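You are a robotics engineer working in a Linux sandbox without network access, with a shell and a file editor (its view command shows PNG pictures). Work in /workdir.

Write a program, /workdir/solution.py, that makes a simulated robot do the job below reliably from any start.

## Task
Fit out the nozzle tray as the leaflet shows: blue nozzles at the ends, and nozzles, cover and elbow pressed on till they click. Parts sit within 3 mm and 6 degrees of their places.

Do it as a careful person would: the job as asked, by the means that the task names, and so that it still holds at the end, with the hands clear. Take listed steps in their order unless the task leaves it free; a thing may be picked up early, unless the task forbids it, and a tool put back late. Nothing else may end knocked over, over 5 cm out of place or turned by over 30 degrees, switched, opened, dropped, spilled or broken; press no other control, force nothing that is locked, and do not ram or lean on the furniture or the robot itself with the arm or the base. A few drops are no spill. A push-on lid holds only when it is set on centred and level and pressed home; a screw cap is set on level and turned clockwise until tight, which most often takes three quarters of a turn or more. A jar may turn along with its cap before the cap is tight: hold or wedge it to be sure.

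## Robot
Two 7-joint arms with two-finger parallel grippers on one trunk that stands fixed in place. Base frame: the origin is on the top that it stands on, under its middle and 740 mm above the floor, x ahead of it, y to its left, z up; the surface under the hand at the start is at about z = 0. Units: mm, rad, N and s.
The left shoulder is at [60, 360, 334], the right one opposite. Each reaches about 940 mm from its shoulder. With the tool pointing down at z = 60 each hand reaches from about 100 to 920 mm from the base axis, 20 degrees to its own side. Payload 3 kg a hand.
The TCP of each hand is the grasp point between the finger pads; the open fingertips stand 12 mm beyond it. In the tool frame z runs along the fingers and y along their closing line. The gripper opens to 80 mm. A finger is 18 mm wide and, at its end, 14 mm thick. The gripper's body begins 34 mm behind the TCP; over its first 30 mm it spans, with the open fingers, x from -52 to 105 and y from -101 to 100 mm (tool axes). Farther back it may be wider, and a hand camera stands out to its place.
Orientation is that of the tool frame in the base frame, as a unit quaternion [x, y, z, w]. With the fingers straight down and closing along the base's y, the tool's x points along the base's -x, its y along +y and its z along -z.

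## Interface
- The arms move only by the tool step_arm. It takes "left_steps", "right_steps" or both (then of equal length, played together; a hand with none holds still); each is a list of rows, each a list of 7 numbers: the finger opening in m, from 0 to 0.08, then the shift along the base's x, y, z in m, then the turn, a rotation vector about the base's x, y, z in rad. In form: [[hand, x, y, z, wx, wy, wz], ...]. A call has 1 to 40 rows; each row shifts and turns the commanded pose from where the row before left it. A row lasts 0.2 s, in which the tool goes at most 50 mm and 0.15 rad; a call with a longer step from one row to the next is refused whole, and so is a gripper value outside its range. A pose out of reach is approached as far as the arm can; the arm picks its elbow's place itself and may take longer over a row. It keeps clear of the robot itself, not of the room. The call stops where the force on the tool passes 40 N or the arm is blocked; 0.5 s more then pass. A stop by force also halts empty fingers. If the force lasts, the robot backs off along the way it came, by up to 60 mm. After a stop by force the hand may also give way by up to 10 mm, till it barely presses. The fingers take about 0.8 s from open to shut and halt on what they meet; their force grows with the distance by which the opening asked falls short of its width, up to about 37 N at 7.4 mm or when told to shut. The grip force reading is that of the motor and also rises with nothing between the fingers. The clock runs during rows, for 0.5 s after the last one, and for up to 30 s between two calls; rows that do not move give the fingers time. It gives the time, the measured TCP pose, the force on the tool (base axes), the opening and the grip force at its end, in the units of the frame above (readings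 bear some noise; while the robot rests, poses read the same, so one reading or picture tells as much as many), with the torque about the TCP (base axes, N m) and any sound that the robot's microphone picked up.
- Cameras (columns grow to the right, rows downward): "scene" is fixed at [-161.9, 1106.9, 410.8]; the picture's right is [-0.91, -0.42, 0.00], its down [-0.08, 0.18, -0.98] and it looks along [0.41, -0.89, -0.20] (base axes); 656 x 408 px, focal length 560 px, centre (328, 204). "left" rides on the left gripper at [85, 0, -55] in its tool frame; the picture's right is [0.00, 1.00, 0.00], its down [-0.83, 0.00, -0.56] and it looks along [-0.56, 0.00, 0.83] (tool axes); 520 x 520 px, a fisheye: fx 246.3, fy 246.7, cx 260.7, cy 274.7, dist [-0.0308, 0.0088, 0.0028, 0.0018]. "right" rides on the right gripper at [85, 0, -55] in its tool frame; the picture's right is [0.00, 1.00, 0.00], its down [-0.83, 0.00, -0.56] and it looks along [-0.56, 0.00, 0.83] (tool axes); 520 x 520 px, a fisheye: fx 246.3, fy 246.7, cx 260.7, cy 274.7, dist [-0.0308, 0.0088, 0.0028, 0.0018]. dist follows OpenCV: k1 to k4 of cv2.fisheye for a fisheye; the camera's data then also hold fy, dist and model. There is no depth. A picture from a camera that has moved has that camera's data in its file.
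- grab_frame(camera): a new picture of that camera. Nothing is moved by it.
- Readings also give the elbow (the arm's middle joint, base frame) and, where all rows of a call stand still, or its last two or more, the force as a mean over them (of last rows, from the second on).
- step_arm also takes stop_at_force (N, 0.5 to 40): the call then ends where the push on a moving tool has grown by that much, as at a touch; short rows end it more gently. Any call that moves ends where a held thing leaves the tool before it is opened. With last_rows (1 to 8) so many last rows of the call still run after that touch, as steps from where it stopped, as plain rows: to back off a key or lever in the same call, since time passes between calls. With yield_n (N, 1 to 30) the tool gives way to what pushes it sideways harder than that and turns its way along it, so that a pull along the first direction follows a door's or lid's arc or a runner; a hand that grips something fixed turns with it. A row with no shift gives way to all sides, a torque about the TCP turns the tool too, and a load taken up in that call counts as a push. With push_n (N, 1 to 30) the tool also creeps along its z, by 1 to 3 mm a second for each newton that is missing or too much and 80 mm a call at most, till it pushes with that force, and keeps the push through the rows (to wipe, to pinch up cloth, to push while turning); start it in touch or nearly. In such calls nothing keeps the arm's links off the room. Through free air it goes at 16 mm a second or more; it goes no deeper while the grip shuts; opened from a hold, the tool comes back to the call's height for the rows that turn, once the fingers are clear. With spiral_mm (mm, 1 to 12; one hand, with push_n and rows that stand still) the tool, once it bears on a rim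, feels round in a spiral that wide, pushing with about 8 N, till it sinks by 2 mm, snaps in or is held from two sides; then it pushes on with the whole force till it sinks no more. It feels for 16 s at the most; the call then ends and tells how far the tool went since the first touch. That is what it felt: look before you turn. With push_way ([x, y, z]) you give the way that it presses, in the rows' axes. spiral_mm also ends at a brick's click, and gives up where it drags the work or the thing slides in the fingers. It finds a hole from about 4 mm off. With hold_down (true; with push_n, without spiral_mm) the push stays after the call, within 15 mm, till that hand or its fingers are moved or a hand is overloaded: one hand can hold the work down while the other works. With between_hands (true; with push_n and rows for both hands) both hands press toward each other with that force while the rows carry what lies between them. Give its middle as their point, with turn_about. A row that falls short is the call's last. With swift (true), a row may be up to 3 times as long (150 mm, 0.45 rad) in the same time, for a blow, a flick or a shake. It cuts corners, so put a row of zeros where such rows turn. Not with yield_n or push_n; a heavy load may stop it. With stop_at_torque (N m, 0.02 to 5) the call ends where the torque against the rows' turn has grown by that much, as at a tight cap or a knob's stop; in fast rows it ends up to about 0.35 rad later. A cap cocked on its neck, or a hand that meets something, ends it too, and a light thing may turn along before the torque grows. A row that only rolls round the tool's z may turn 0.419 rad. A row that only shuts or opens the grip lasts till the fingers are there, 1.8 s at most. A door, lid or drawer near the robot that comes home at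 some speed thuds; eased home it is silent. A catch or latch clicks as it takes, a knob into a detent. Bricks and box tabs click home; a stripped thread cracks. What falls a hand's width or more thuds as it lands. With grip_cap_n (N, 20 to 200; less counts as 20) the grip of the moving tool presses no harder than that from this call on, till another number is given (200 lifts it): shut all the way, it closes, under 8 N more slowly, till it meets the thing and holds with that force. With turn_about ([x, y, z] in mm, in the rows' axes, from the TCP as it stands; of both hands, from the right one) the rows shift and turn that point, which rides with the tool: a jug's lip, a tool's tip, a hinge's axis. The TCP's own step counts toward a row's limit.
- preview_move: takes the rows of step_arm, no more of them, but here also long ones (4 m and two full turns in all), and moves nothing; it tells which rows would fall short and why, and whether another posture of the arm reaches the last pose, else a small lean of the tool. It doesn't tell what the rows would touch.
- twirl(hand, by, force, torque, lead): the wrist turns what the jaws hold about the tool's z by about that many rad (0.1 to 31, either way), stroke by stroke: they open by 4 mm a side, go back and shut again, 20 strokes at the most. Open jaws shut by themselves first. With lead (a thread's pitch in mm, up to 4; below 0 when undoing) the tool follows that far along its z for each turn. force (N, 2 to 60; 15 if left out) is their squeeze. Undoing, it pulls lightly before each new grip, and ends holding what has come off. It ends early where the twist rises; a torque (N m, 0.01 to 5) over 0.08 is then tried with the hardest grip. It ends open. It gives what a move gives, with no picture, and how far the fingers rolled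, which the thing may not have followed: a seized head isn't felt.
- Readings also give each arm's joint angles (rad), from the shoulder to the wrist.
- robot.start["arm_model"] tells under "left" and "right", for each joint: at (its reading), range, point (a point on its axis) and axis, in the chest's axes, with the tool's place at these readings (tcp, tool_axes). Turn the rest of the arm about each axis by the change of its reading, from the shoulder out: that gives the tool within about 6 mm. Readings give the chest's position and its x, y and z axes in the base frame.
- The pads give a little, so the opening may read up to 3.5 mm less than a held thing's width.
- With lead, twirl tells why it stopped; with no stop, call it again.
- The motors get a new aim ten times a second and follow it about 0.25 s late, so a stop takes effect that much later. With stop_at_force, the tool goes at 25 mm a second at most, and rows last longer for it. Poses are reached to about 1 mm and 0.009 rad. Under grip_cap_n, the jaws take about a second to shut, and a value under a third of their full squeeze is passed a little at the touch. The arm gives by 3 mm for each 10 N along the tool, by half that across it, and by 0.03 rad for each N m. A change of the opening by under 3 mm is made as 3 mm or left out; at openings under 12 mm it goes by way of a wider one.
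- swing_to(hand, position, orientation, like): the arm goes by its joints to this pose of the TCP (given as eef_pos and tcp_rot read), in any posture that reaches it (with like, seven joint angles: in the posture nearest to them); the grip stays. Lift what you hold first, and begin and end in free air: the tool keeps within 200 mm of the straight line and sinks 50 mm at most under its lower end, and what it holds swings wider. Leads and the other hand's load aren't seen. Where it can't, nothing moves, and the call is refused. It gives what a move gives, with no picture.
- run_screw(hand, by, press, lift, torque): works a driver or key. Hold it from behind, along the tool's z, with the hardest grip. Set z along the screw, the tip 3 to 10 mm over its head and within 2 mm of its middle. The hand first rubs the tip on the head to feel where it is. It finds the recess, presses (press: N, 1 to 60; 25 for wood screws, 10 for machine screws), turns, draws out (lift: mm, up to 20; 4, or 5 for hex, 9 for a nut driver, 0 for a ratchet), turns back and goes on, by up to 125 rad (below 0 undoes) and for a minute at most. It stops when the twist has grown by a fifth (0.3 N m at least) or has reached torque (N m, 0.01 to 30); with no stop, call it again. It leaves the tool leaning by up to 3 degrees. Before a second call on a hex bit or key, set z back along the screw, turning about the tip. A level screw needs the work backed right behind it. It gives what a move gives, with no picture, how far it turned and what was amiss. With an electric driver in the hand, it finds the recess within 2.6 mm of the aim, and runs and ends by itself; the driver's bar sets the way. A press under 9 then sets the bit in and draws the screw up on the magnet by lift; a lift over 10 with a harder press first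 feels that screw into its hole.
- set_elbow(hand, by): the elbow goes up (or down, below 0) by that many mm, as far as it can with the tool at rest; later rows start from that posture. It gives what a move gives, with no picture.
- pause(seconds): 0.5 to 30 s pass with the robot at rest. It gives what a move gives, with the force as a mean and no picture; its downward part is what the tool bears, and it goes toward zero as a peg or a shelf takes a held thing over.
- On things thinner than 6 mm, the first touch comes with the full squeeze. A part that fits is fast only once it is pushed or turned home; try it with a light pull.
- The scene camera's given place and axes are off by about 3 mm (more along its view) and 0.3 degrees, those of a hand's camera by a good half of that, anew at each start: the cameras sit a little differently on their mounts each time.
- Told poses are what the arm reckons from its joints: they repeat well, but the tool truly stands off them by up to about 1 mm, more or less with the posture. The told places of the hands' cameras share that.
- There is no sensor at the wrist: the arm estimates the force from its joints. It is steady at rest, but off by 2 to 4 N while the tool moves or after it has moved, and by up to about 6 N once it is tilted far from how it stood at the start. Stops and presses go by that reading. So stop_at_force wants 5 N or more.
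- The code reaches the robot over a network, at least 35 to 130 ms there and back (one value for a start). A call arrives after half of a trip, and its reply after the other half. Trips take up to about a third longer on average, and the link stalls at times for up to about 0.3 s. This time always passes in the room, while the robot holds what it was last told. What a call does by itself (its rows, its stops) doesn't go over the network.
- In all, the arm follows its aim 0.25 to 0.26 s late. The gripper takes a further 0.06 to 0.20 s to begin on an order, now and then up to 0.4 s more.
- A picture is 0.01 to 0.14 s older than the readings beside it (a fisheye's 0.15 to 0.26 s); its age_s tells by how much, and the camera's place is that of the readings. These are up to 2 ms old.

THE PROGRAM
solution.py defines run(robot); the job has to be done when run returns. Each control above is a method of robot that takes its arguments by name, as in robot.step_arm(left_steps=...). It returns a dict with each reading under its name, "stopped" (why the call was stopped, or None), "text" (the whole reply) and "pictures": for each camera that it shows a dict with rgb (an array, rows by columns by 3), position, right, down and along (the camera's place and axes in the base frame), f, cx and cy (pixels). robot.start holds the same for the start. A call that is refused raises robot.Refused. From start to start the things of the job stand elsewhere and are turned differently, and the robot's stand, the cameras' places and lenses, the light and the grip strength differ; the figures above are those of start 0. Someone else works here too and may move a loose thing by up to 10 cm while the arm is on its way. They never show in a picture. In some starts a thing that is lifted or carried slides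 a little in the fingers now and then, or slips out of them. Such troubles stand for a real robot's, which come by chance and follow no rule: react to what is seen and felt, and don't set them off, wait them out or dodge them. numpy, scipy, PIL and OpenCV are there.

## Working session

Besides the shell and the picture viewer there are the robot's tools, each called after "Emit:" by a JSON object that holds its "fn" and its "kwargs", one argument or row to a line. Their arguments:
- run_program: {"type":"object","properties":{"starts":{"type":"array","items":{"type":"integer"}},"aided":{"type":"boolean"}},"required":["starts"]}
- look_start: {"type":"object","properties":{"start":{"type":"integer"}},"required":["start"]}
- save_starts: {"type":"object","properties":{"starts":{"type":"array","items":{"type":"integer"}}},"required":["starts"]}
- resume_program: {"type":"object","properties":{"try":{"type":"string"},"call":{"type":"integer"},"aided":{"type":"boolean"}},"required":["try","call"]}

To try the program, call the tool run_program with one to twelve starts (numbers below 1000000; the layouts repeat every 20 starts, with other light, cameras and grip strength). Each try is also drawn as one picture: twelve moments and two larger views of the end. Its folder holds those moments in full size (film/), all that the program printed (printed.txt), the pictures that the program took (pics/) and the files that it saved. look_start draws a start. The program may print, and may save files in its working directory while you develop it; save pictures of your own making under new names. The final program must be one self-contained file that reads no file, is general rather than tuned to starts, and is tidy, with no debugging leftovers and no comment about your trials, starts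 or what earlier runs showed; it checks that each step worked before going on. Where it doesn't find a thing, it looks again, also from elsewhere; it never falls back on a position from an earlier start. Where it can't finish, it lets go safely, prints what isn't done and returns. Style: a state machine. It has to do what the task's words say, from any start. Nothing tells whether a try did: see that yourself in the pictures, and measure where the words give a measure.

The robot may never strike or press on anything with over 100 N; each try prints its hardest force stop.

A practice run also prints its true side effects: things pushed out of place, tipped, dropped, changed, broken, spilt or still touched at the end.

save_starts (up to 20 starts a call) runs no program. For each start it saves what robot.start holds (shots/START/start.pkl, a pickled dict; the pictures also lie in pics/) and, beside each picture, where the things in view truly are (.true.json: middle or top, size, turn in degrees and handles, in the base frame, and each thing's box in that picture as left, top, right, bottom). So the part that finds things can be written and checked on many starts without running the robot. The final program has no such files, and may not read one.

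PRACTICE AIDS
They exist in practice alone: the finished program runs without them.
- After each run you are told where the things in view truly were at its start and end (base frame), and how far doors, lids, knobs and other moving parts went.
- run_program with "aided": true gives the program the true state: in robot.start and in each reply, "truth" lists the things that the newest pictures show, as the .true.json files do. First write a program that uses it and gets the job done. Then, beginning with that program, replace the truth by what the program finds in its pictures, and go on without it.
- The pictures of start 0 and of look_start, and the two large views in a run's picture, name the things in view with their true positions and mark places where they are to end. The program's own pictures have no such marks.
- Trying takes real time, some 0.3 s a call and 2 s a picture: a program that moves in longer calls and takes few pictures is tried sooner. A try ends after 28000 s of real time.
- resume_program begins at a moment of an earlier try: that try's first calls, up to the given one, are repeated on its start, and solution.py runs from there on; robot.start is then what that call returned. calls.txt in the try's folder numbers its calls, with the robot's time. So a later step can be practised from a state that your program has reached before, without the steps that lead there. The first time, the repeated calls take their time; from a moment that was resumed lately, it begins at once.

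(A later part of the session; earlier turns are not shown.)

```bash
cd /workdir; cat src/50_*.py src/55_*.py
```

```text
# ---------------------------------------------------------------- the arms

ROW_SHIFT, ROW_TURN = 45.0, 0.14
REACH = (296, 778)
ROLL_SPAN = 156
TRAVEL_HEIGHT = 122.0
# A swing by the joints may stray far from its line; from this height the hand clears the leaflet wherever it goes.
SWING_HEIGHT = 430.0
GIVE = 0.3
SCATTER = np.r_[0.8, 0.8, 0.8, 0.006, 0.006, 0.006]


class Trouble(Exception):
    """A step did not go as planned."""


def rows_between(A, B, step=ROW_SHIFT):
    return max(np.linalg.norm((B - A)[:3, 3]) / step, np.linalg.norm(rotation_between(A, B)) / ROW_TURN)


def lean_of(T):
    """The rotation vector by which the tool leans out of the upright."""
    return unit(np.cross(-EZ, T[:3, 2])) * np.radians(angle(-EZ, T[:3, 2]))


def yaw_of(T):
    return heading(-Rotation.from_rotvec(-lean_of(T)).apply(T[:3, 0]))


def upright(T):
    return pointing_down(T[:3, 3], yaw_of(T))


class Arm:
    """One arm with its gripper and camera. Poses are kept in the frame in which its camera's place is told."""

    def __init__(self, robot, side, readings):
        self.robot, self.side, self.readings = robot, side, readings
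        self.sign = 1 if side == "left" else -1
        self.shoulder = np.array([60.0, self.sign * 360.0, 334.0])
        self.home = pointing_down((330, self.sign * 600, SWING_HEIGHT), 0)
        self.opening, self.mount, self.biases, self.unreached = 80.0, None, [], []
        self.clicks = 0
        self.aim = self.take(robot.start).tool

    @property
    def gap(self):
        return self.readings[self.side + "_finger_gap"]

    @property
    def bias(self):
        return np.median(self.biases[-5:], axis=0)

    @property
    def measured(self):
        return pose(self.readings[self.side + "_eef_pos"] + self.bias,
                    Rotation.from_quat(self.readings[self.side + "_tcp_rot"]).as_matrix())

    def take(self, reply):
        """The view of this hand's camera in a reply; the first clear one also calibrates the camera's mount."""
        view = View(reply["pictures"][self.side], self.gap)
        if self.mount is None and self.gap > 70:
            self.mount = calibrate_mount(view)
        if self.mount is not None:
            view.set_mount(self.mount)
        self.biases.append(view.tool[:3, 3] - self.readings[self.side + "_eef_pos"])
        return view

    def look(self):
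        return self.take(self.robot.grab_frame(camera=self.side))

    def polar(self, T):
        """A pose as azimuth, radius, height, roll and lean about the shoulder, where the roll has no jump."""
        d = T[:3, 3] - self.shoulder
        roll = wrap(yaw_of(T) - heading(d) + 45 * self.sign)
        return np.r_[heading(d), np.hypot(*d[:2]), T[2, 3], roll, lean_of(T)[:2]]

    def from_polar(self, q):
        azimuth, radius, z, roll = q[:4]
        p = self.shoulder + radius * turn(EZ, azimuth)[:3, 0]
        return twist([p[0], p[1], z, q[4], q[5], 0]) @ pointing_down((0, 0, 0), roll + azimuth - 45 * self.sign)

    def stretch(self, p):
        """0 where the wrist stands easily over p, growing toward the arm's limits, and infinite beyond them."""
        radius = np.hypot(*(p - self.shoulder)[:2])
        return max(0, REACH[0] + 45 - radius, radius - REACH[1] + 25) / 15 if REACH[0] <= radius <= REACH[1] else np.inf

    def strain(self, T):
        """The same for a pose, with the wrist's roll and the nearness of the other arm's foot."""
        roll = abs(self.polar(T)[3])
        off_other_arm = np.hypot(*(apply(T, HAND_ENDS) - self.shoulder * (1, -1, 1)).T[:2]).min()
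        unreached = any(rows_between(T, at_height(U, T[2, 3]), 15) < 2 for U in self.unreached)
        if roll > ROLL_SPAN or off_other_arm < 118 or unreached:
            return np.inf
        wrist = self.stretch(apply(T, (0, 0, -200))) + roll / 400 + max(0, roll - 125) / 15
        return wrist + max(0, 145 - off_other_arm) / 20

    def crossing(self, T):
        """The strain of a pose, and more where the wrist comes so near the other shoulder that it may be halted."""
        apart = np.hypot(*(apply(T, (0, 0, -200)) - self.shoulder * (1, -1, 1))[:2])
        return self.strain(T) + max(0, 270 - apart) / 4

    def reaches(self, T):
        return self.strain(T) < np.inf

    def follow(self, path, opening=None, **options):
        """Run through the poses, one a row. A stop or a row that falls short ends it and is told in the reply."""
        self.opening = self.opening if opening is None else min(opening, 80.0)
        for first in range(0, len(path), 40):
            poses = [self.aim] + path[first:first + 40]
            rows = [[self.opening / 1000, *(B[:3, 3] - A[:3, 3]) / 1000, *rotation_between(A, B)]
                    for A, B in zip(poses, poses[1:])]
            reply = self.robot.step_arm(**{self.side + "_steps": np.array(rows).tolist()}, **options)
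            self.readings.update(reply)
            self.aim = poses[-1]
            self.clicks += any(sound in str(reply.get("heard")) for sound in ("snap", "click"))
            reply["halted"] = reply["stopped"] or ("out of reach" if "out of reach" in reply["text"] else None)
            if reply["halted"] == "out of reach":
                self.unreached.append(path[-1])
            if reply["halted"] and "row's line" in reply["halted"]:
                way = unit(poses[-1][:3, 3] - poses[0][:3, 3])
                self.aim = pose(way * (way @ (self.measured - poses[-1])[:3, 3])) @ poses[-1]
            elif reply["halted"]:
                self.aim = self.measured
            if reply["halted"]:
                break
        return reply

    def line(self, goal, step=ROW_SHIFT, start=None):
        start = self.aim if start is None else start
        n = int(np.ceil(rows_between(start, goal, step) - 1e-6))
        return [blend(start, goal, (i + 1) / n) for i in range(n)]

    def sweep(self, start, goal):
        """A straight way that keeps off the shoulder, with the wrist rolling the way its joint allows."""
        a, b = self.polar(start), self.polar(goal)

        def at(s):
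            q, d = a + s * (b - a), blend(start, goal, s)[:3, 3] - self.shoulder
            return self.from_polar([heading(d), max(np.hypot(*d[:2]), min(q[1], REACH[0] + 15)), *q[2:]])

        n = 1
        while True:
            path = [at(s) for s in np.linspace(0, 1, n + 1)]
            longest = max(rows_between(A, B) for A, B in zip(path, path[1:]))
            if longest <= 1:
                return path[1:]
            n = int(n * longest) + 1

    def settle(self):
        """Bring the aim in line with the resting tool, but for the arm's scatter; tells how far apart they were."""
        miss = np.r_[(self.measured - self.aim)[:3, 3], rotation_between(self.aim, self.measured)]
        drift = twist(miss - 0.7 * np.clip(miss, -SCATTER, SCATTER))
        self.aim = pose(self.aim[:3, 3] + drift[:3, 3], drift[:3, :3] @ self.aim[:3, :3])
        return np.linalg.norm(miss[:3])

    def slide(self, path, opening=None, **options):
        """Follow a path, maybe in light touch with something, and rest at its end; if out of reach, go back."""
        way = [self.aim] + path
        halted = self.follow(path + way[-1:], opening, **options)["halted"]
        if halted == "out of reach":
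            back = way[:max(1, np.argmin([rows_between(self.aim, T) for T in way]))][::-1]
            self.follow(self.line(back[0]) + back[1:] + back[-1:])
        elif halted and "passed its limit" in halted:
            self.unreached.append(way[-1])
        if halted:
            raise Trouble(f"the {self.side} arm was halted: {halted}")

    def go(self, path, opening=None):
        """Follow a path through free air and make sure that its end is reached."""
        goal = path[-1] if path else self.aim
        for _ in range(2):
            self.slide(path, opening)
            if self.settle() < 2.5:
                return
            path = self.line(goal)
        self.unreached.append(goal)
        raise Trouble(f"the {self.side} arm falls short")

    def move(self, goal, opening=None, step=ROW_SHIFT):
        self.go(self.line(goal, step), opening)

    def travel(self, goal, opening=None, limit=np.inf):
        """Rise, draw back behind the limit in x, swing round the shoulder, and come forward and down on the goal."""
        high = [at_height(T, max(T[2, 3], TRAVEL_HEIGHT)) for T in (self.aim, goal)]
        back = [shift(min(0, limit + 0.5 * (T[2, 3] - TRAVEL_HEIGHT) - T[0, 3])) @ T for T in high]
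        self.go(self.line(high[0]) + self.line(back[0], start=high[0]) + self.sweep(*back)
                + self.line(high[1], start=back[1]) + self.line(goal, start=high[1]), opening)

    @property
    def at_home(self):
        return rows_between(self.aim, self.home) < 0.2

    @property
    def askew(self):
        """Whether the upper arm or the forearm has rolled far out of the plain posture."""
        return np.abs(self.readings[self.side + "_joint angles"])[[2, 4]].max() > 1.15

    def swing(self, goal, like=None):
        """Go by the joints, through free air, into a posture like the given one; by default the plain one."""
        azimuth, _, _, roll = self.polar(goal)[:4]
        plain = [np.radians(-self.sign * azimuth), 0, 0, 2.4, 0, 0.9, np.radians(self.sign * roll - 45)]
        reply = self.robot.swing_to(hand=self.side, position=(goal[:3, 3] - self.bias).tolist(), like=like or plain,
                                    orientation=Rotation.from_matrix(goal[:3, :3]).as_quat().tolist())
        self.readings.update(reply)
        self.aim = self.measured if reply["stopped"] else goal
        if reply["stopped"]:
            raise Trouble(f"the {self.side} arm was halted: {reply['stopped']}")

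    def raise_elbow(self):
        self.readings.update(self.robot.set_elbow(hand=self.side, by=200))

    def wringing(self, rise, degrees):
        """Four poses that rise by that much while the tool turns to and fro."""
        return [raised(self.aim, rise * i / 4) @ turn(EZ, degrees * way) for i, way in enumerate((1, 0, -1, 0), 1)]

    def feel(self, goal, force=8, step=2):
        """Go slowly toward the goal and stop at a touch; tells how far short of it the tool is."""
        reply = self.follow(self.line(goal, step) + [goal], stop_at_force=force)
        miss = (self.measured - goal)[:3, 3]
        touched = reply["halted"] or unit(miss) @ reply[self.side + "_ft_force"] > 5
        if reply["halted"] == "out of reach" or not touched and np.linalg.norm(miss) > 5:
            self.unreached.append(goal)
            raise Trouble(f"the {self.side} arm falls short")
        return np.linalg.norm(miss) if touched else 0.0

    def push(self, force, lowest, wring=0.0, skid=np.inf):
        """Press down by steps, wringing to and fro by some degrees, then ease off.

        It ends at a click, at that force, at that lowest height, or where the tool skids so far without sinking.
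        """
        pressing, clicks, start = 0.0, self.clicks, self.measured
        for _ in range(16):
            moved = (self.measured - start)[:3, 3]
            skidded = np.hypot(*moved[:2]) + moved[2] > skid
            if self.clicks > clicks or pressing > force or self.measured[2, 3] < lowest or skidded:
                break
            reply = self.follow(self.wringing(-2, wring))
            pressing = reply[self.side + "_ft_force"][2]
            if reply["halted"]:
                break
        self.follow([raised(self.aim, GIVE * max(0, pressing - 4))])

    def grip(self, opening):
        self.follow([self.aim], opening)
        return self.gap

# ---------------------------------------------------------------- choosing grips and poses by their cost

RELEASE, LEAST_ROOM = 4.5, -10.0
HAND_OVER_COST, LAY_DOWN_COST = 1.0, 7.0
MIDDLE = np.array([410.0, 0.0, 135.0])

Choice = namedtuple("Choice", "cost pose")
Way = namedtuple("Way", "cost tool width makeshift")
Grip = namedtuple("Grip", "cost arm tool opening width makeshift room")
NO_CHOICE, NO_GRIP = Choice(np.inf, None), Grip(np.inf, None, None, 0, 0, False, -np.inf)


def cheapest(choices):
    return min(choices, key=lambda choice: choice.cost, default=NO_CHOICE)


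def tightness(room):
    """The cost of a pose that leaves the hand so much room; with far too little, it is not even tried by touch."""
    return 3 * max(0.0, 3.5 - room) if room > LEAST_ROOM else np.inf


def tipped(hold):
    """The attitude nearest to lying in which a lean of the tool can bring a held part; below 0 the camera dips."""
    leant = (pointing_down((0, 0, 0), 0) @ turn(EY, lean) @ hold for lean in range(-12, 37, 4))
    return min(leant, key=lambda T: abs(T[2, 2]))


def ways_to_take(thing):
    """The ways to take a thing from above by its top or square to its axis; at a pinch, above that axis."""
    kind, T = thing.kind, thing.T
    if thing.upright:
        if angle(T[:3, 2], EZ) < 6:
            T = level(T)
        for yaw, lean in product([t for t in kind.turns if t < 180], (0, 15, -15)):
            for grip in kind.top_grips(lean):
                yield Way(abs(lean) / 3, T @ turn(EZ, yaw) @ grip, kind.top[1], False)
        return
    yaw, deep = heading(T[:3, 2]), kind.width / 2 - 2
    for (along, width), flip, lean, bite in product(kind.sides, (0, 180), (0, 15, -15, -30), (deep, 0.6 * deep)):
        tool = pointing_down(apply(T, (0, 0, along)), yaw + flip) @ turn(EY, lean) @ shift(z=bite - TIP)
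        yield Way(abs(lean) / 15 + (bite < deep) + (width == kind.width), tool, width, False)
    for (along, width), flip, high in product(kind.sides, (0, 180), (0.12, 0.24)):
        tool = pointing_down(apply(T, (0, 0, along)) + (high * width + TIP) * EZ, yaw + flip)
        if width == kind.width:
            yield Way(LAY_DOWN_COST + 2 + 15 * high, tool, width - 8 * high, True)


def ways_to_pinch(thing):
    """Makeshift ways to shift a lying thing: the pads meet two of its outermost points that face each other."""
    P = apply(thing.T, thing.kind.shape.surface(1.2))
    for yaw, lean, clearance, x in product(range(0, 180, 10), (0, 15, -15, 30, -30), (2, 5), np.arange(-20, 20.1, 2.5)):
        spot = (*thing.middle[:2], P[:, 2].min() + clearance + abs(lean) / 6)
        tips = pointing_down(spot, yaw) @ shift(x) @ turn(EY, lean)
        Q = apply(inverse(tips), P)
        between = Q[(np.abs(Q[:, 0]) < 10.5) & (Q[:, 2] < 0.5)]
        well_in = between[(np.abs(between[:, 0]) < 6.5) & (between[:, 2] < -2)]
        if len(well_in):
            low, high = between[:, 1].min(), between[:, 1].max()
            one, other = well_in[well_in[:, 1] < low + 0.25], well_in[well_in[:, 1] > high - 0.25]
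            slant = np.linalg.norm((one[:, None] - other)[..., ::2], axis=-1).min(initial=np.inf) / (high - low + 0.1)
            if slant < 0.4:
                cost = LAY_DOWN_COST + 6 * slant + abs(x) / 6 + clearance / 5 + abs(lean) / 8
                for flip in (0, 180):
                    yield Way(cost, tips @ shift(0, (low + high) / 2, -TIP) @ turn(EZ, flip), high - low, True)


class Planner:
    """Chooses how to take, pass on, lay down and fit a part. A hold is a part's pose in its holder's tool frame."""

    def __init__(self, scene, arms):
        self.scene, self.arms = scene, arms
        self.chance = np.random.default_rng(0)

    def other(self, arm):
        return self.arms[self.arms[0] is arm]

    def picking(self, step, thing, variety=0.0):
        """The best grip on a thing, counting what has to follow from it; variety brings other grips into play."""
        ways = [*ways_to_take(thing), *([] if thing.upright or thing.kind.plate else ways_to_pinch(thing))]
        ways = [way._replace(cost=way.cost + variety * self.chance.random()) for way in ways]
        best = NO_GRIP
        for way, (margin, extra) in product(sorted(ways, key=lambda way: way.cost), ((12, 0), (7, 1))):
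            costs = [(way.cost + extra + arm.crossing(way.tool), arm) for arm in self.arms]
            if min(cost for cost, _ in costs) < best.cost:
                room = min(self.scene.room(way.tool, way.width + margin),
                           self.scene.room(way.tool, way.width + 2, thing) + 2)
                for cost, arm in costs:
                    cost += tightness(room)
                    if cost < best.cost:
                        cost += self.sequel(step, thing, arm, way)
                    grip = Grip(cost, arm, way.tool, way.width + margin, way.width, way.makeshift, room)
                    best = cheapest([best, grip])
        return best

    def sequel(self, step, thing, arm, way):
        """What it costs to go on from a grip: by fitting, by a hand-over or by laying the thing down."""
        hold = inverse(way.tool) @ thing.T
        if thing.upside_down:
            return LAY_DOWN_COST * (not way.makeshift) + 10 * abs(tipped(hold)[2, 2])
        if way.makeshift or thing.kind is not step.kind:
            return LAY_DOWN_COST * (not way.makeshift)
        return min(cheapest(self.seatings(step, arm, hold)).cost, self.taking(step, arm, hold, way.width).cost,
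                   LAY_DOWN_COST)

    def seatings(self, step, arm, hold, fine=False):
        """The turns about the seat's axis in which this arm can fit the part; a long one is better not swung round."""
        if angle(hold[:3, 2], -EZ) < step.lean:
            for yaw in range(0, 360, 5) if fine and step.kind.turns == ROUND else step.kind.turns:
                strain = arm.strain(self.scene.seat(step) @ turn(EZ, yaw) @ inverse(hold))
                if strain < np.inf:
                    yield Choice(strain + step.kind.plate * yaw / 200, turn(EZ, yaw))

    def fitting(self, step, arm, hold):
        """Of those turns, the one that leaves the fingers most room to open and the camera a sight of the seat."""
        seat, choices = self.scene.seat(step), []
        for cost, turned in self.seatings(step, arm, hold, fine=True):
            tool = seat @ turned @ inverse(hold)
            spot, eye = apply(inverse(self.scene.kit), [seat[:3, 3], raised(tool @ MOUNT, 12)[:3, 3]])
            room = self.scene.room(tool, step.kind.top[1] + RELEASE)
            cost += tightness(room) / 3 + 3 * (room < 0)
            choices.append(Choice(cost + 0.4 * TRAY.hides(spot[None] + EZ, eye, 0)[0], turned))
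        return cheapest(choices)

    @staticmethod
    def meeting(giver, hold):
        """Where the giver holds a part out, with its top toward the other arm and half upright."""
        lean = angle(hold[:3, 2], -EZ) - 45
        return pointing_down(MIDDLE + 60 * giver.sign * EY, -90 * giver.sign) @ turn(EY, -lean)

    def taking(self, step, giver, hold, width):
        """The top grip in which the other hand best takes the part over."""
        choices, taker = [], self.other(giver)
        if hold[0, 2] < -0.7 and angle(hold[:3, 2], -EZ) < 112:
            for grip in step.kind.top_grips():
                room = hand_shape(width).distance(apply(hold @ grip, hand_points(step.kind.top[1] + 12))).min()
                if room > 1.5:
                    cost = HAND_OVER_COST + abs(yaw_of(self.meeting(giver, hold) @ hold @ grip)) / 600
                    cost += tightness(room) + cheapest(self.seatings(step, taker, inverse(grip))).cost
                    choices.append(Choice(cost, grip))
        return cheapest(choices)

    def laying(self, thing, arm, hold):
        """A free place on the board, handy for both arms, for a part: as it rested, or else on its side."""
        kit, kind, choices = self.scene.kit, thing.kind, []
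        rest = level(thing.T) if kind.plate else thing.T
        if thing.upside_down or angle((rest @ inverse(hold))[:3, 2], -EZ) > 35:
            rest = tipped(hold)
        rest = kind.grounded(rest, BOARD_TOP)
        outline = apply(rest, kind.points[::3])
        wanted = 12 if kind.plate else 32
        spots = apply(kit, [(x, y, 0) for x in range(-320, 321, 20) for y in range(70, 211, 20)])
        for spot, yaw in product(spots[self.scene.spacing(spots + 20 * EZ) > wanted / 2 + 8], ROUND):
            T = pose(spot) @ turn(EZ, yaw) @ rest
            cost = np.linalg.norm((spot - MIDDLE)[:2]) / 100 + min(30, sum(a.stretch(spot) for a in self.arms))
            if angle(T[:3, 2], EZ) > 45:
                cost += max(0, abs(heading(T[:3, 2])) - 30) / 10
            choices.append(Choice(cost, T))
        best = NO_CHOICE
        for cost, T in sorted(choices, key=lambda choice: choice.cost):
            if cost >= best.cost:
                break
            P = apply(T @ inverse(rest), outline)
            inner = apply(inverse(kit), P)
            if np.all((BOARD.lo + 12 < inner)[:, :2] & (inner < BOARD.hi - 12)[:, :2]):
                cost += arm.crossing(T @ inverse(hold))
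                if cost < best.cost:
                    cost += max(0, wanted - self.scene.spacing(P).min()) * 8 / wanted
                    best = cheapest([best, Choice(cost + tightness(self.scene.room(T @ inverse(hold), 45)), T)])
        return best

    def raking(self, thing, arm, room):
        """Where to set the shut fingertips on a thing, and how to drag them so that it gains room for a grip."""
        scene, P = self.scene, apply(thing.T, thing.kind.points)
        top = P[P[:, 2] > P[:, 2].max() - 1].mean(0)
        ways = [way for way in ways_to_take(thing) if way.cost <= 1]
        tools = [pointing_down(top + (TIP + 2) * EZ, yaw) @ shift(x) for yaw, x in product(range(0, 360, 30), (0, 5))]
        choices = []
        for yaw, length in product(range(0, 360, 30), (8, 16)):
            drag = pose(length * turn(EZ, yaw)[:3, 0])
            if min(scene.spacing(P + 2 * EZ + s * drag[:3, 3], thing).min() for s in (0.3, 0.6, 1)) > -1:
                gain = min(5, max(scene.room(drag @ way.tool, way.width + 12, thing) for way in ways)) - room
                for tool in tools if gain > 1 else []:
                    if min(scene.room(T, 0) for T in (tool, drag @ tool)) > 0.5:
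                        choices.append(Choice(arm.strain(tool) / 3 + self.chance.random() - gain, (tool, drag)))
        return cheapest(choices)

    def tray_grip(self, arm):
        """A grip across the whole tray, above its clamps."""
        tools = [self.scene.kit @ pointing_down((x, 0, RIM), yaw) for x in range(-120, 121, 40) for yaw in (0, 180)]
        return min(tools, key=lambda tool: arm.strain(tool) + tightness(self.scene.room(tool, 80)))

    def viewing(self, arm, p, yaw, heights, thing=None):
        """A pose of the tool from which its camera looks down on point p and, if one is given, on all of a thing.

        A thing that may have fallen on its head or its foot is looked at aslant, for from above both look alike.
        """
        on_end = thing and thing.kind in self.scene.fallen and not thing.kind.plate and abs(thing.T[2, 2]) > 0.8
        choices, best_back = [], 0 if on_end else 60
        for z, turned, back in product(heights, range(-180, 180, 30), (60, 30, 0, 100)):
            T = pointing_down((p[0], p[1], z), yaw + turned) @ shift(-back)
            cost = abs(z - heights[0]) / 20 + abs(turned) / 45 + abs(best_back - back) / 30
            choices.append(Choice(cost + arm.crossing(T), T))
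        for choice in sorted(choices, key=lambda choice: choice.cost):
            if choice.cost < np.inf and (thing is None or thing.shows_from(choice.pose)):
                if self.scene.kit is None or self.scene.room(choice.pose, 80) > 12:
                    return choice
        return NO_CHOICE
```

```bash
cd /workdir; sed -n 1,330p src/60_*.py
```

```text
# ---------------------------------------------------------------- the job

HOVER = 42
CRAMPED = 1.5
SEATED = 4.0
WRING = 7.5
MOST_SETBACKS, MOST_TROUBLES, MOST_PASSES = 4, 24, 260
# The way of a plate's lowest corner: along and across the tray, under its rim, and the plate's pitch and roll.
WAYS_IN = {
    TRAY_LINER: ((-2.5, -3.4, -4, 1.5, 25), (-2.5, -3.4, 5, 1.5, 25), (1.6, -3.4, 5, 1.5, 25), (1.6, -3.4, 14, 1.5, 25),
                 (0, -3.4, 26, 0, 25), (0, -1.4, 26, 0, 13), (0, 0, 25, 0, 0)),
    TRAY_COVER: ((-2.5, -2.5, -4, 1.2, 6), (-2.5, -2.5, 4.5, 1.2, 6), (1.2, 1, 4.5, 1.2, 6), (1.2, 1, 4.5, 0, 0)),
}
# Where a part is aimed beside its measured seat after each miss.
ASIDE = ((0, 0), (0, 0), (1.5, 0), (-1.5, 0), (0, 1.5), (0, -1.5), (1.7, 1.7), (-1.7, -1.7), (1.7, -1.7), (-1.7, 1.7))
# The first six joint angles of an arm that takes a part over: with its elbow out, the hand can lean far inward.
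ELBOW_OUT = [-0.6, 0.8, 1.2, 2.6, 0.1, -0.1]
# Points of the table that are looked at in turn while something is missing.
LOOKOUTS = [(320, 0), (320, 250), (320, -250), (320, 480), (320, -480), (460, 130), (460, -130), (460, 400),
            (460, -400), (140, 0), (160, 220), (160, -220), (160, 560), (160, -560), (360, 680), (360, -680)]


class Job:
    """A state machine: each state is a method that does its work, checks it, and returns the next state."""

    def __init__(self, robot):
        readings = dict(robot.start)
        self.robot, self.scene = robot, Scene()
        self.left, self.right = self.arms = [Arm(robot, side, readings) for side in ("left", "right")]
        self.planner = Planner(self.scene, self.arms)
        self.steps = list(STEPS)
        self.begin_step()

    def begin_step(self):
        self.troubles = self.fumbles = self.rakes = self.misses = self.setbacks = self.passes = self.high_end = 0
        self.part = self.grip = self.holder = self.hold = self.held_gap = None
        self.fitter = self.seat = self.seat_turn = self.clue = None
        self.lookouts = list(LOOKOUTS)
        for arm in self.arms:
            arm.unreached, arm.clicks = [], 0

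    def run(self):
        """Run the states till the job is done, a part cannot be found, or one step has failed too often."""
        state = self.survey
        while state and self.troubles < MOST_TROUBLES and self.passes < MOST_PASSES:
            self.passes += 1
            try:
                state = state()
            except (Trouble, self.robot.Refused) as trouble:
                print(f"{self.step.kind.name}: {trouble}")
                self.troubles += 1
                state = self.recover
        self.finish()

    # ---- helpers

    @property
    def step(self):
        return self.steps[0]

    @property
    def clicked(self):
        return self.left.clicks + self.right.clicks > 0

    @property
    def offset(self):
        """Where the held part is from its seat."""
        return (inverse(self.seat) @ self.holder.measured @ self.hold)[:3, 3]

    def travel(self, arm, goal, opening=None, alone=True):
        """Take an arm to a pose, turning well in front of the leaflet; if alone, the other arm goes home first."""
        if self.scene.kit is not None and self.scene.room(goal, arm.gap if opening is None else opening) < 0:
            arm.unreached.append(goal)
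            raise Trouble(f"there is no room for the {arm.side} hand")
        if alone:
            self.send_home(self.planner.other(arm))
            if arm.askew and arm is not self.holder:
                self.straighten(arm)
        limit = np.inf
        if self.scene.leaflet is not None:
            foot = min(apply(self.scene.leaflet, (x, 0, 0))[0] for x in (-LEAFLET_WIDTH / 2, LEAFLET_WIDTH / 2))
            limit = foot - (115 if arm is self.holder and self.part.kind.plate else 55)
        arm.travel(goal, opening, limit)

    def straighten(self, arm):
        """Take an arm up into the open, and there back into the plain posture."""
        azimuth, radius, _, roll = arm.polar(arm.aim)[:4]
        self.travel(arm, arm.from_polar([azimuth, np.clip(radius, 380, 560), SWING_HEIGHT, roll, 0, 0]), alone=False)
        with suppress(self.robot.Refused):
            arm.swing(arm.aim)

    def send_home(self, arm):
        """Park an arm high at its own side, in the plain posture."""
        if arm.askew and not arm.at_home:
            self.straighten(arm)
        if not arm.at_home:
            self.travel(arm, arm.home, alone=False)
        if arm.askew:
            arm.swing(arm.home)

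    def holding(self):
        return self.holder is not None and abs(self.holder.gap - self.held_gap) < 0.45 * self.held_gap

    def check_hold(self):
        if not self.holding():
            raise Trouble("it has slipped out of the fingers")

    def close_on(self, arm, width, T):
        """Shut the fingers on the part, which is at pose T, and make this arm its holder."""
        gap = arm.grip(0)
        least, most = (0.45 * width, width + 2) if self.grip.makeshift else (width - 3.5, width + 0.8)
        if not least < gap < most:
            raise Trouble(f"the fingers closed to {gap:.1f} mm, not on {width:.0f} mm")
        self.holder, self.held_gap, self.hold, self.setbacks = arm, gap, inverse(arm.measured) @ T, 0
        self.hold[1, 3] -= apply(self.hold, (0, 0, inverse(self.hold)[2, 3]))[1]

    def let_go(self):
        arm, self.holder = self.holder, None
        arm.grip(arm.gap + RELEASE + 0.7)
        return arm

    def count_as_fitted(self, arm):
        self.fitter, self.part.T = arm, self.seat @ self.seat_turn
        self.scene.fitted.append(self.part)

    def sight(self, view, *without):
        """A view with all that can hide a thing's edges in it."""
        held = [(self.part.kind.shape, view.tool @ self.hold)] if self.holder and self.part not in without else []
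        return view, self.scene.blockers(*without) + own_hand(view) + held

    def find_in_hand(self, view):
        """Measure the hold anew, for a part may have slid or turned between the pads."""
        kind, sights = self.part.kind, [self.sight(view, self.part)]
        pads, fits = view.tool @ shift(z=TIP / 2), []
        for slid in (False, True):
            starts = [view.tool @ self.hold]
            if slid:
                starts = search_edges(kind.shape, fits[0].T, sights, (2, 0, 7, 0, 18, 0), (1, 1, 1, 1, 3, 1), pads)
            if len(kind.turns) < 3:
                steps = (1,) * 5 + (0.3 if kind.plate else 2,)
                starts = [U for T in starts for U in search_edges(kind.shape, T, sights, (0,) * 5 + (15,), steps, T)]
            sigma = (1.5, 0.4, 1.5, 0.7, 3, 4) if slid or kind.plate else (0.15, 0.4, 0.3, 0.5, 0.3, 4)
            fits.append(fit_best(kind.shape, starts, sights, sigma, pads, (5, 3, 2, 1.5)))
        fit = fits[fits[1].support > fits[0].support + 0.15]
        if fit.support < 0.35:
            raise Trouble("it is not made out in the hand")
        self.hold = inverse(view.tool) @ fit.T

    def find_seat(self, views):
        """Measure the seat anew, for the tray has some play. The first view is the one from higher up."""
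        scene, base = self.scene, self.scene.base(self.step)
        shape, above = (scene.assembly(), scene.fitted) if base is scene.tray else (base.kind.shape, [])
        sights = [self.sight(view, base, *above) for view in views]
        starts = search_edges(shape, scene.place(base.kind), sights[:1], (4, 4, 0, 0, 0, 0), (1,) * 6)
        fit = fit_best(shape, starts, sights, (2, 2, 0.6, 0.12, 0.12, 0.4), reaches=(3, 2, 1.5, 1.5))
        if fit.support < 0.3:
            raise Trouble(f"the {base.kind.name} is not made out")
        base.T, self.seat = fit.T, fit.T @ self.step.seat

    def measure(self, views):
        """Add the holder's view to the views, and find the part in the hand and its seat in them."""
        self.check_hold()
        views.append(self.holder.look())
        self.find_in_hand(views[-1])
        self.find_seat(views)

    def lifted_end(self, view):
        """0 if the view shows the tray on the board, 1 or -1 for its higher end if it is lifted, None if unclear."""
        kit, shape = self.scene.kit, self.scene.assembly()
        sights = [self.sight(view, self.scene.tray, *self.scene.fitted)]
        starts = search_edges(shape, kit, sights, (2, 2, 0, 0, 0, 0), (1,) * 6, kit)
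        supports = {0: fit_best(shape, starts, sights, (1, 1, 0.5, 0.1, 0.1, 0.3), raised(kit, RIM)).support + 0.04}
        for end in (1, -1):
            hinge = kit @ shift(-150 * end, 0, BOARD_TOP)
            tilted = hinge @ turn(EY, -2.8 * end) @ shift(152 * end, 0, -BOARD_TOP)
            starts = search_edges(shape, tilted, sights, (4, 1, 0, 0, 1.8, 0), (1, 1, 1, 1, 0.2, 1), hinge)
            fit = fit_best(shape, starts[:2], sights, (1, 1, 1, 0.5, 0.2, 0.3), hinge)
            supports[end] = fit.support * (apply(fit.T, (150 * end, 0, 0))[2] > 3.8)
        return max(supports, key=supports.get) if max(supports.values()) > 0.25 else None

    def draw_up(self):
        """Lift what is held, and tell whether it came free. A part that takes the tray along is put back."""
        arm, start = self.holder, self.holder.measured
        if self.scene.in_tray(start @ self.hold, 32) and not self.part.kind.plate:
            for rise in (8, 17):
                arm.move(raised(start, rise), step=3)
                if self.holding() and self.lifted_end(arm.look()) != 0:
                    arm.feel(start, step=1.5)
                    return False
        arm.move(raised(start, 30), step=10)
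        return True

    def seat_tool(self):
        """The holder's pose when the part is in its seat."""
        return self.seat @ self.seat_turn @ inverse(self.hold)

    def square_up(self):
        """Measure the hold after a push, and turn back a part that has only one way round: once clicked it is fast."""
        arm = self.holder
        self.check_hold()
        self.find_in_hand(arm.look())
        if len(self.part.kind.turns) == 1:
            arm.slide(arm.line(pose(arm.aim[:3, 3], self.seat_tool()[:3, :3])))

    def checkpoint(self):
        """The pose from which the arm that has fitted a part looks back at it."""
        return at_height(upright(self.fitter.aim), max(100, self.seat[2, 3] + 60))

    def look_over(self, p):
        """Look down on a point with the arm that does it best; None if neither can."""
        heights = (290, 230) if self.step.kind.plate else (190, 260)
        choices = [(self.planner.viewing(arm, p, 0, heights), arm) for arm in self.arms]
        choice, arm = min(choices, key=lambda item: item[0].cost + 0.001 * np.linalg.norm(item[1].shoulder[:2] - p[:2]))
        if choice.pose is not None:
            self.travel(arm, choice.pose, 80)
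            return arm.look()

    # ---- states: finding

    def survey(self):
        """Look down on the board with both hands, and find the kit, the leaflet and the loose parts."""
        views = []
        for arm, y in ((self.right, -190), (self.right, -420), (self.left, 40), (self.left, 270)):
            self.travel(arm, pointing_down((370, y, 230), 0), 80)
            views.append(arm.look())
        self.scene.set_up(views)
        while self.scene.kit is None and self.lookouts:
            views += filter(None, [self.look_over(self.lookouts.pop(0))])
            self.scene.set_up(views)
        if self.scene.kit is None:
            print("The tray is nowhere to be seen.")
            return None
        for view in views:
            self.scene.update(view)
        return self.choose

    def choose(self):
        """Decide on the part for the next step, first of all one that has fallen into the tray, and on the arm."""
        if not self.steps:
            return None
        if self.clue is not None:
            self.lookouts, self.clue = [self.clue] + LOOKOUTS, None
            return self.search
        things = [t for t in self.scene.loose if t.kind is self.step.kind]
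        choices = [(self.planner.picking(self.step, t), t) for t in things]
        choices = [(grip, t) for grip, t in choices if grip.arm]
        if not choices:
            return self.search
        self.seat, self.seat_turn = self.scene.seat(self.step), pose()
        self.grip, self.part = min(choices, key=lambda item: (
            item[1].score < SURE, not self.scene.in_tray(item[1].T), item[0].cost))
        return self.inspect

    def search(self):
        """Look from the next lookout; after the first few, with nothing taken for granted."""
        if len(self.lookouts) == len(LOOKOUTS) - 3:
            self.scene.fallen.add(self.step.kind)
            self.left.unreached, self.right.unreached = [], []
        if not self.lookouts:
            print(f"No {self.step.kind.name} is to be seen within reach.")
            return None
        view = self.look_over(self.lookouts.pop(0))
        if view:
            self.scene.update(view)
        return self.choose

    def inspect(self):
        """Find the part and its neighbours anew from close by, and settle the grip."""
        arm, old = self.grip.arm, self.part
        viewpoint = self.planner.viewing(arm, old.middle, yaw_of(self.grip.tool), (105, 150, 200), old).pose
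        if viewpoint is None:
            return self.approach
        self.travel(arm, viewpoint, 50)
        view = arm.look()
        self.scene.loose.remove(old)
        self.scene.update(view)
        fresh = [t for t in self.scene.loose if t.kind is old.kind and t.view is view and t.score > SURE - 0.04
                 and np.linalg.norm(t.middle - old.middle) < 30]
        new = min(fresh, key=lambda t: np.linalg.norm(t.middle - old.middle), default=None)
        starts = [pose(nearer * unit(old.view.eye - old.middle)) @ old.T for nearer in (0, -5, 5, -10, 10)]
        fit = fit_best(old.kind.shape, starts, [self.sight(view)], (2, 2, 3, 3, 3, 5), reaches=(5, 3, 2, 1.5))
        if fit.support > (new.score + 0.2 if new else 0.65):
            new = Thing(old.kind, fit.T, view, fit.support)
            self.scene.note(new)
        if new is None and old.score < SURE:
            self.scene.loose = [t for t in self.scene.loose if t.score >= SURE or t.view is not view]
            return self.choose
        if new is None:
            self.clue = old.middle
            raise Trouble("it is not where it was seen")
        self.part = new
        self.grip = self.planner.picking(self.step, self.part, variety=np.clip(self.fumbles - 1, 0, 4))
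        if not self.grip.arm:
            return self.choose
        return self.make_room if self.grip.room < CRAMPED else self.approach

    # ---- states: taking

    def make_room(self):
        """Turn first to a neighbour that lies in the fingers' way, if that one is easier to take away."""
        near = [t for t in self.scene.loose
                if t is not self.part and not t.upright and np.linalg.norm(t.middle - self.part.middle) < 45]
        for thing in near:
            grip = self.planner.picking(self.step, thing)
            if grip.room > self.grip.room + 1:
                self.grip, self.part = grip._replace(makeshift=True), thing
        cornered = self.grip.room < 0.5 * (1 + self.fumbles) and not self.part.kind.plate
        return self.rake if cornered and self.rakes < 2 + self.fumbles else self.approach

    def rake(self):
        """Drag a part that the fingers cannot get round out of its corner, pressing lightly on its top."""
        arm = self.grip.arm
        choice = self.planner.raking(self.part, arm, self.grip.room)
        if choice.pose is None:
            return self.approach
        tool, drag = choice.pose
        self.travel(arm, raised(tool, 15), 0)
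        if arm.feel(raised(tool, -9), step=1.5):
            arm.slide([raised(arm.aim, -6 * GIVE)])
            arm.feel(drag @ arm.aim, force=14)
            self.part.T = blend(pose(), drag, 0.7) @ self.part.T
        arm.move(raised(arm.aim, 30), step=10)
        self.rakes += 1
        return self.inspect

    def approach(self):
        """Hover over the part, see that it is still there, and correct the grip. It may have fallen into its seat."""
        arm, part = self.grip.arm, self.part
        self.travel(arm, raised(self.grip.tool, HOVER), self.grip.opening)
```

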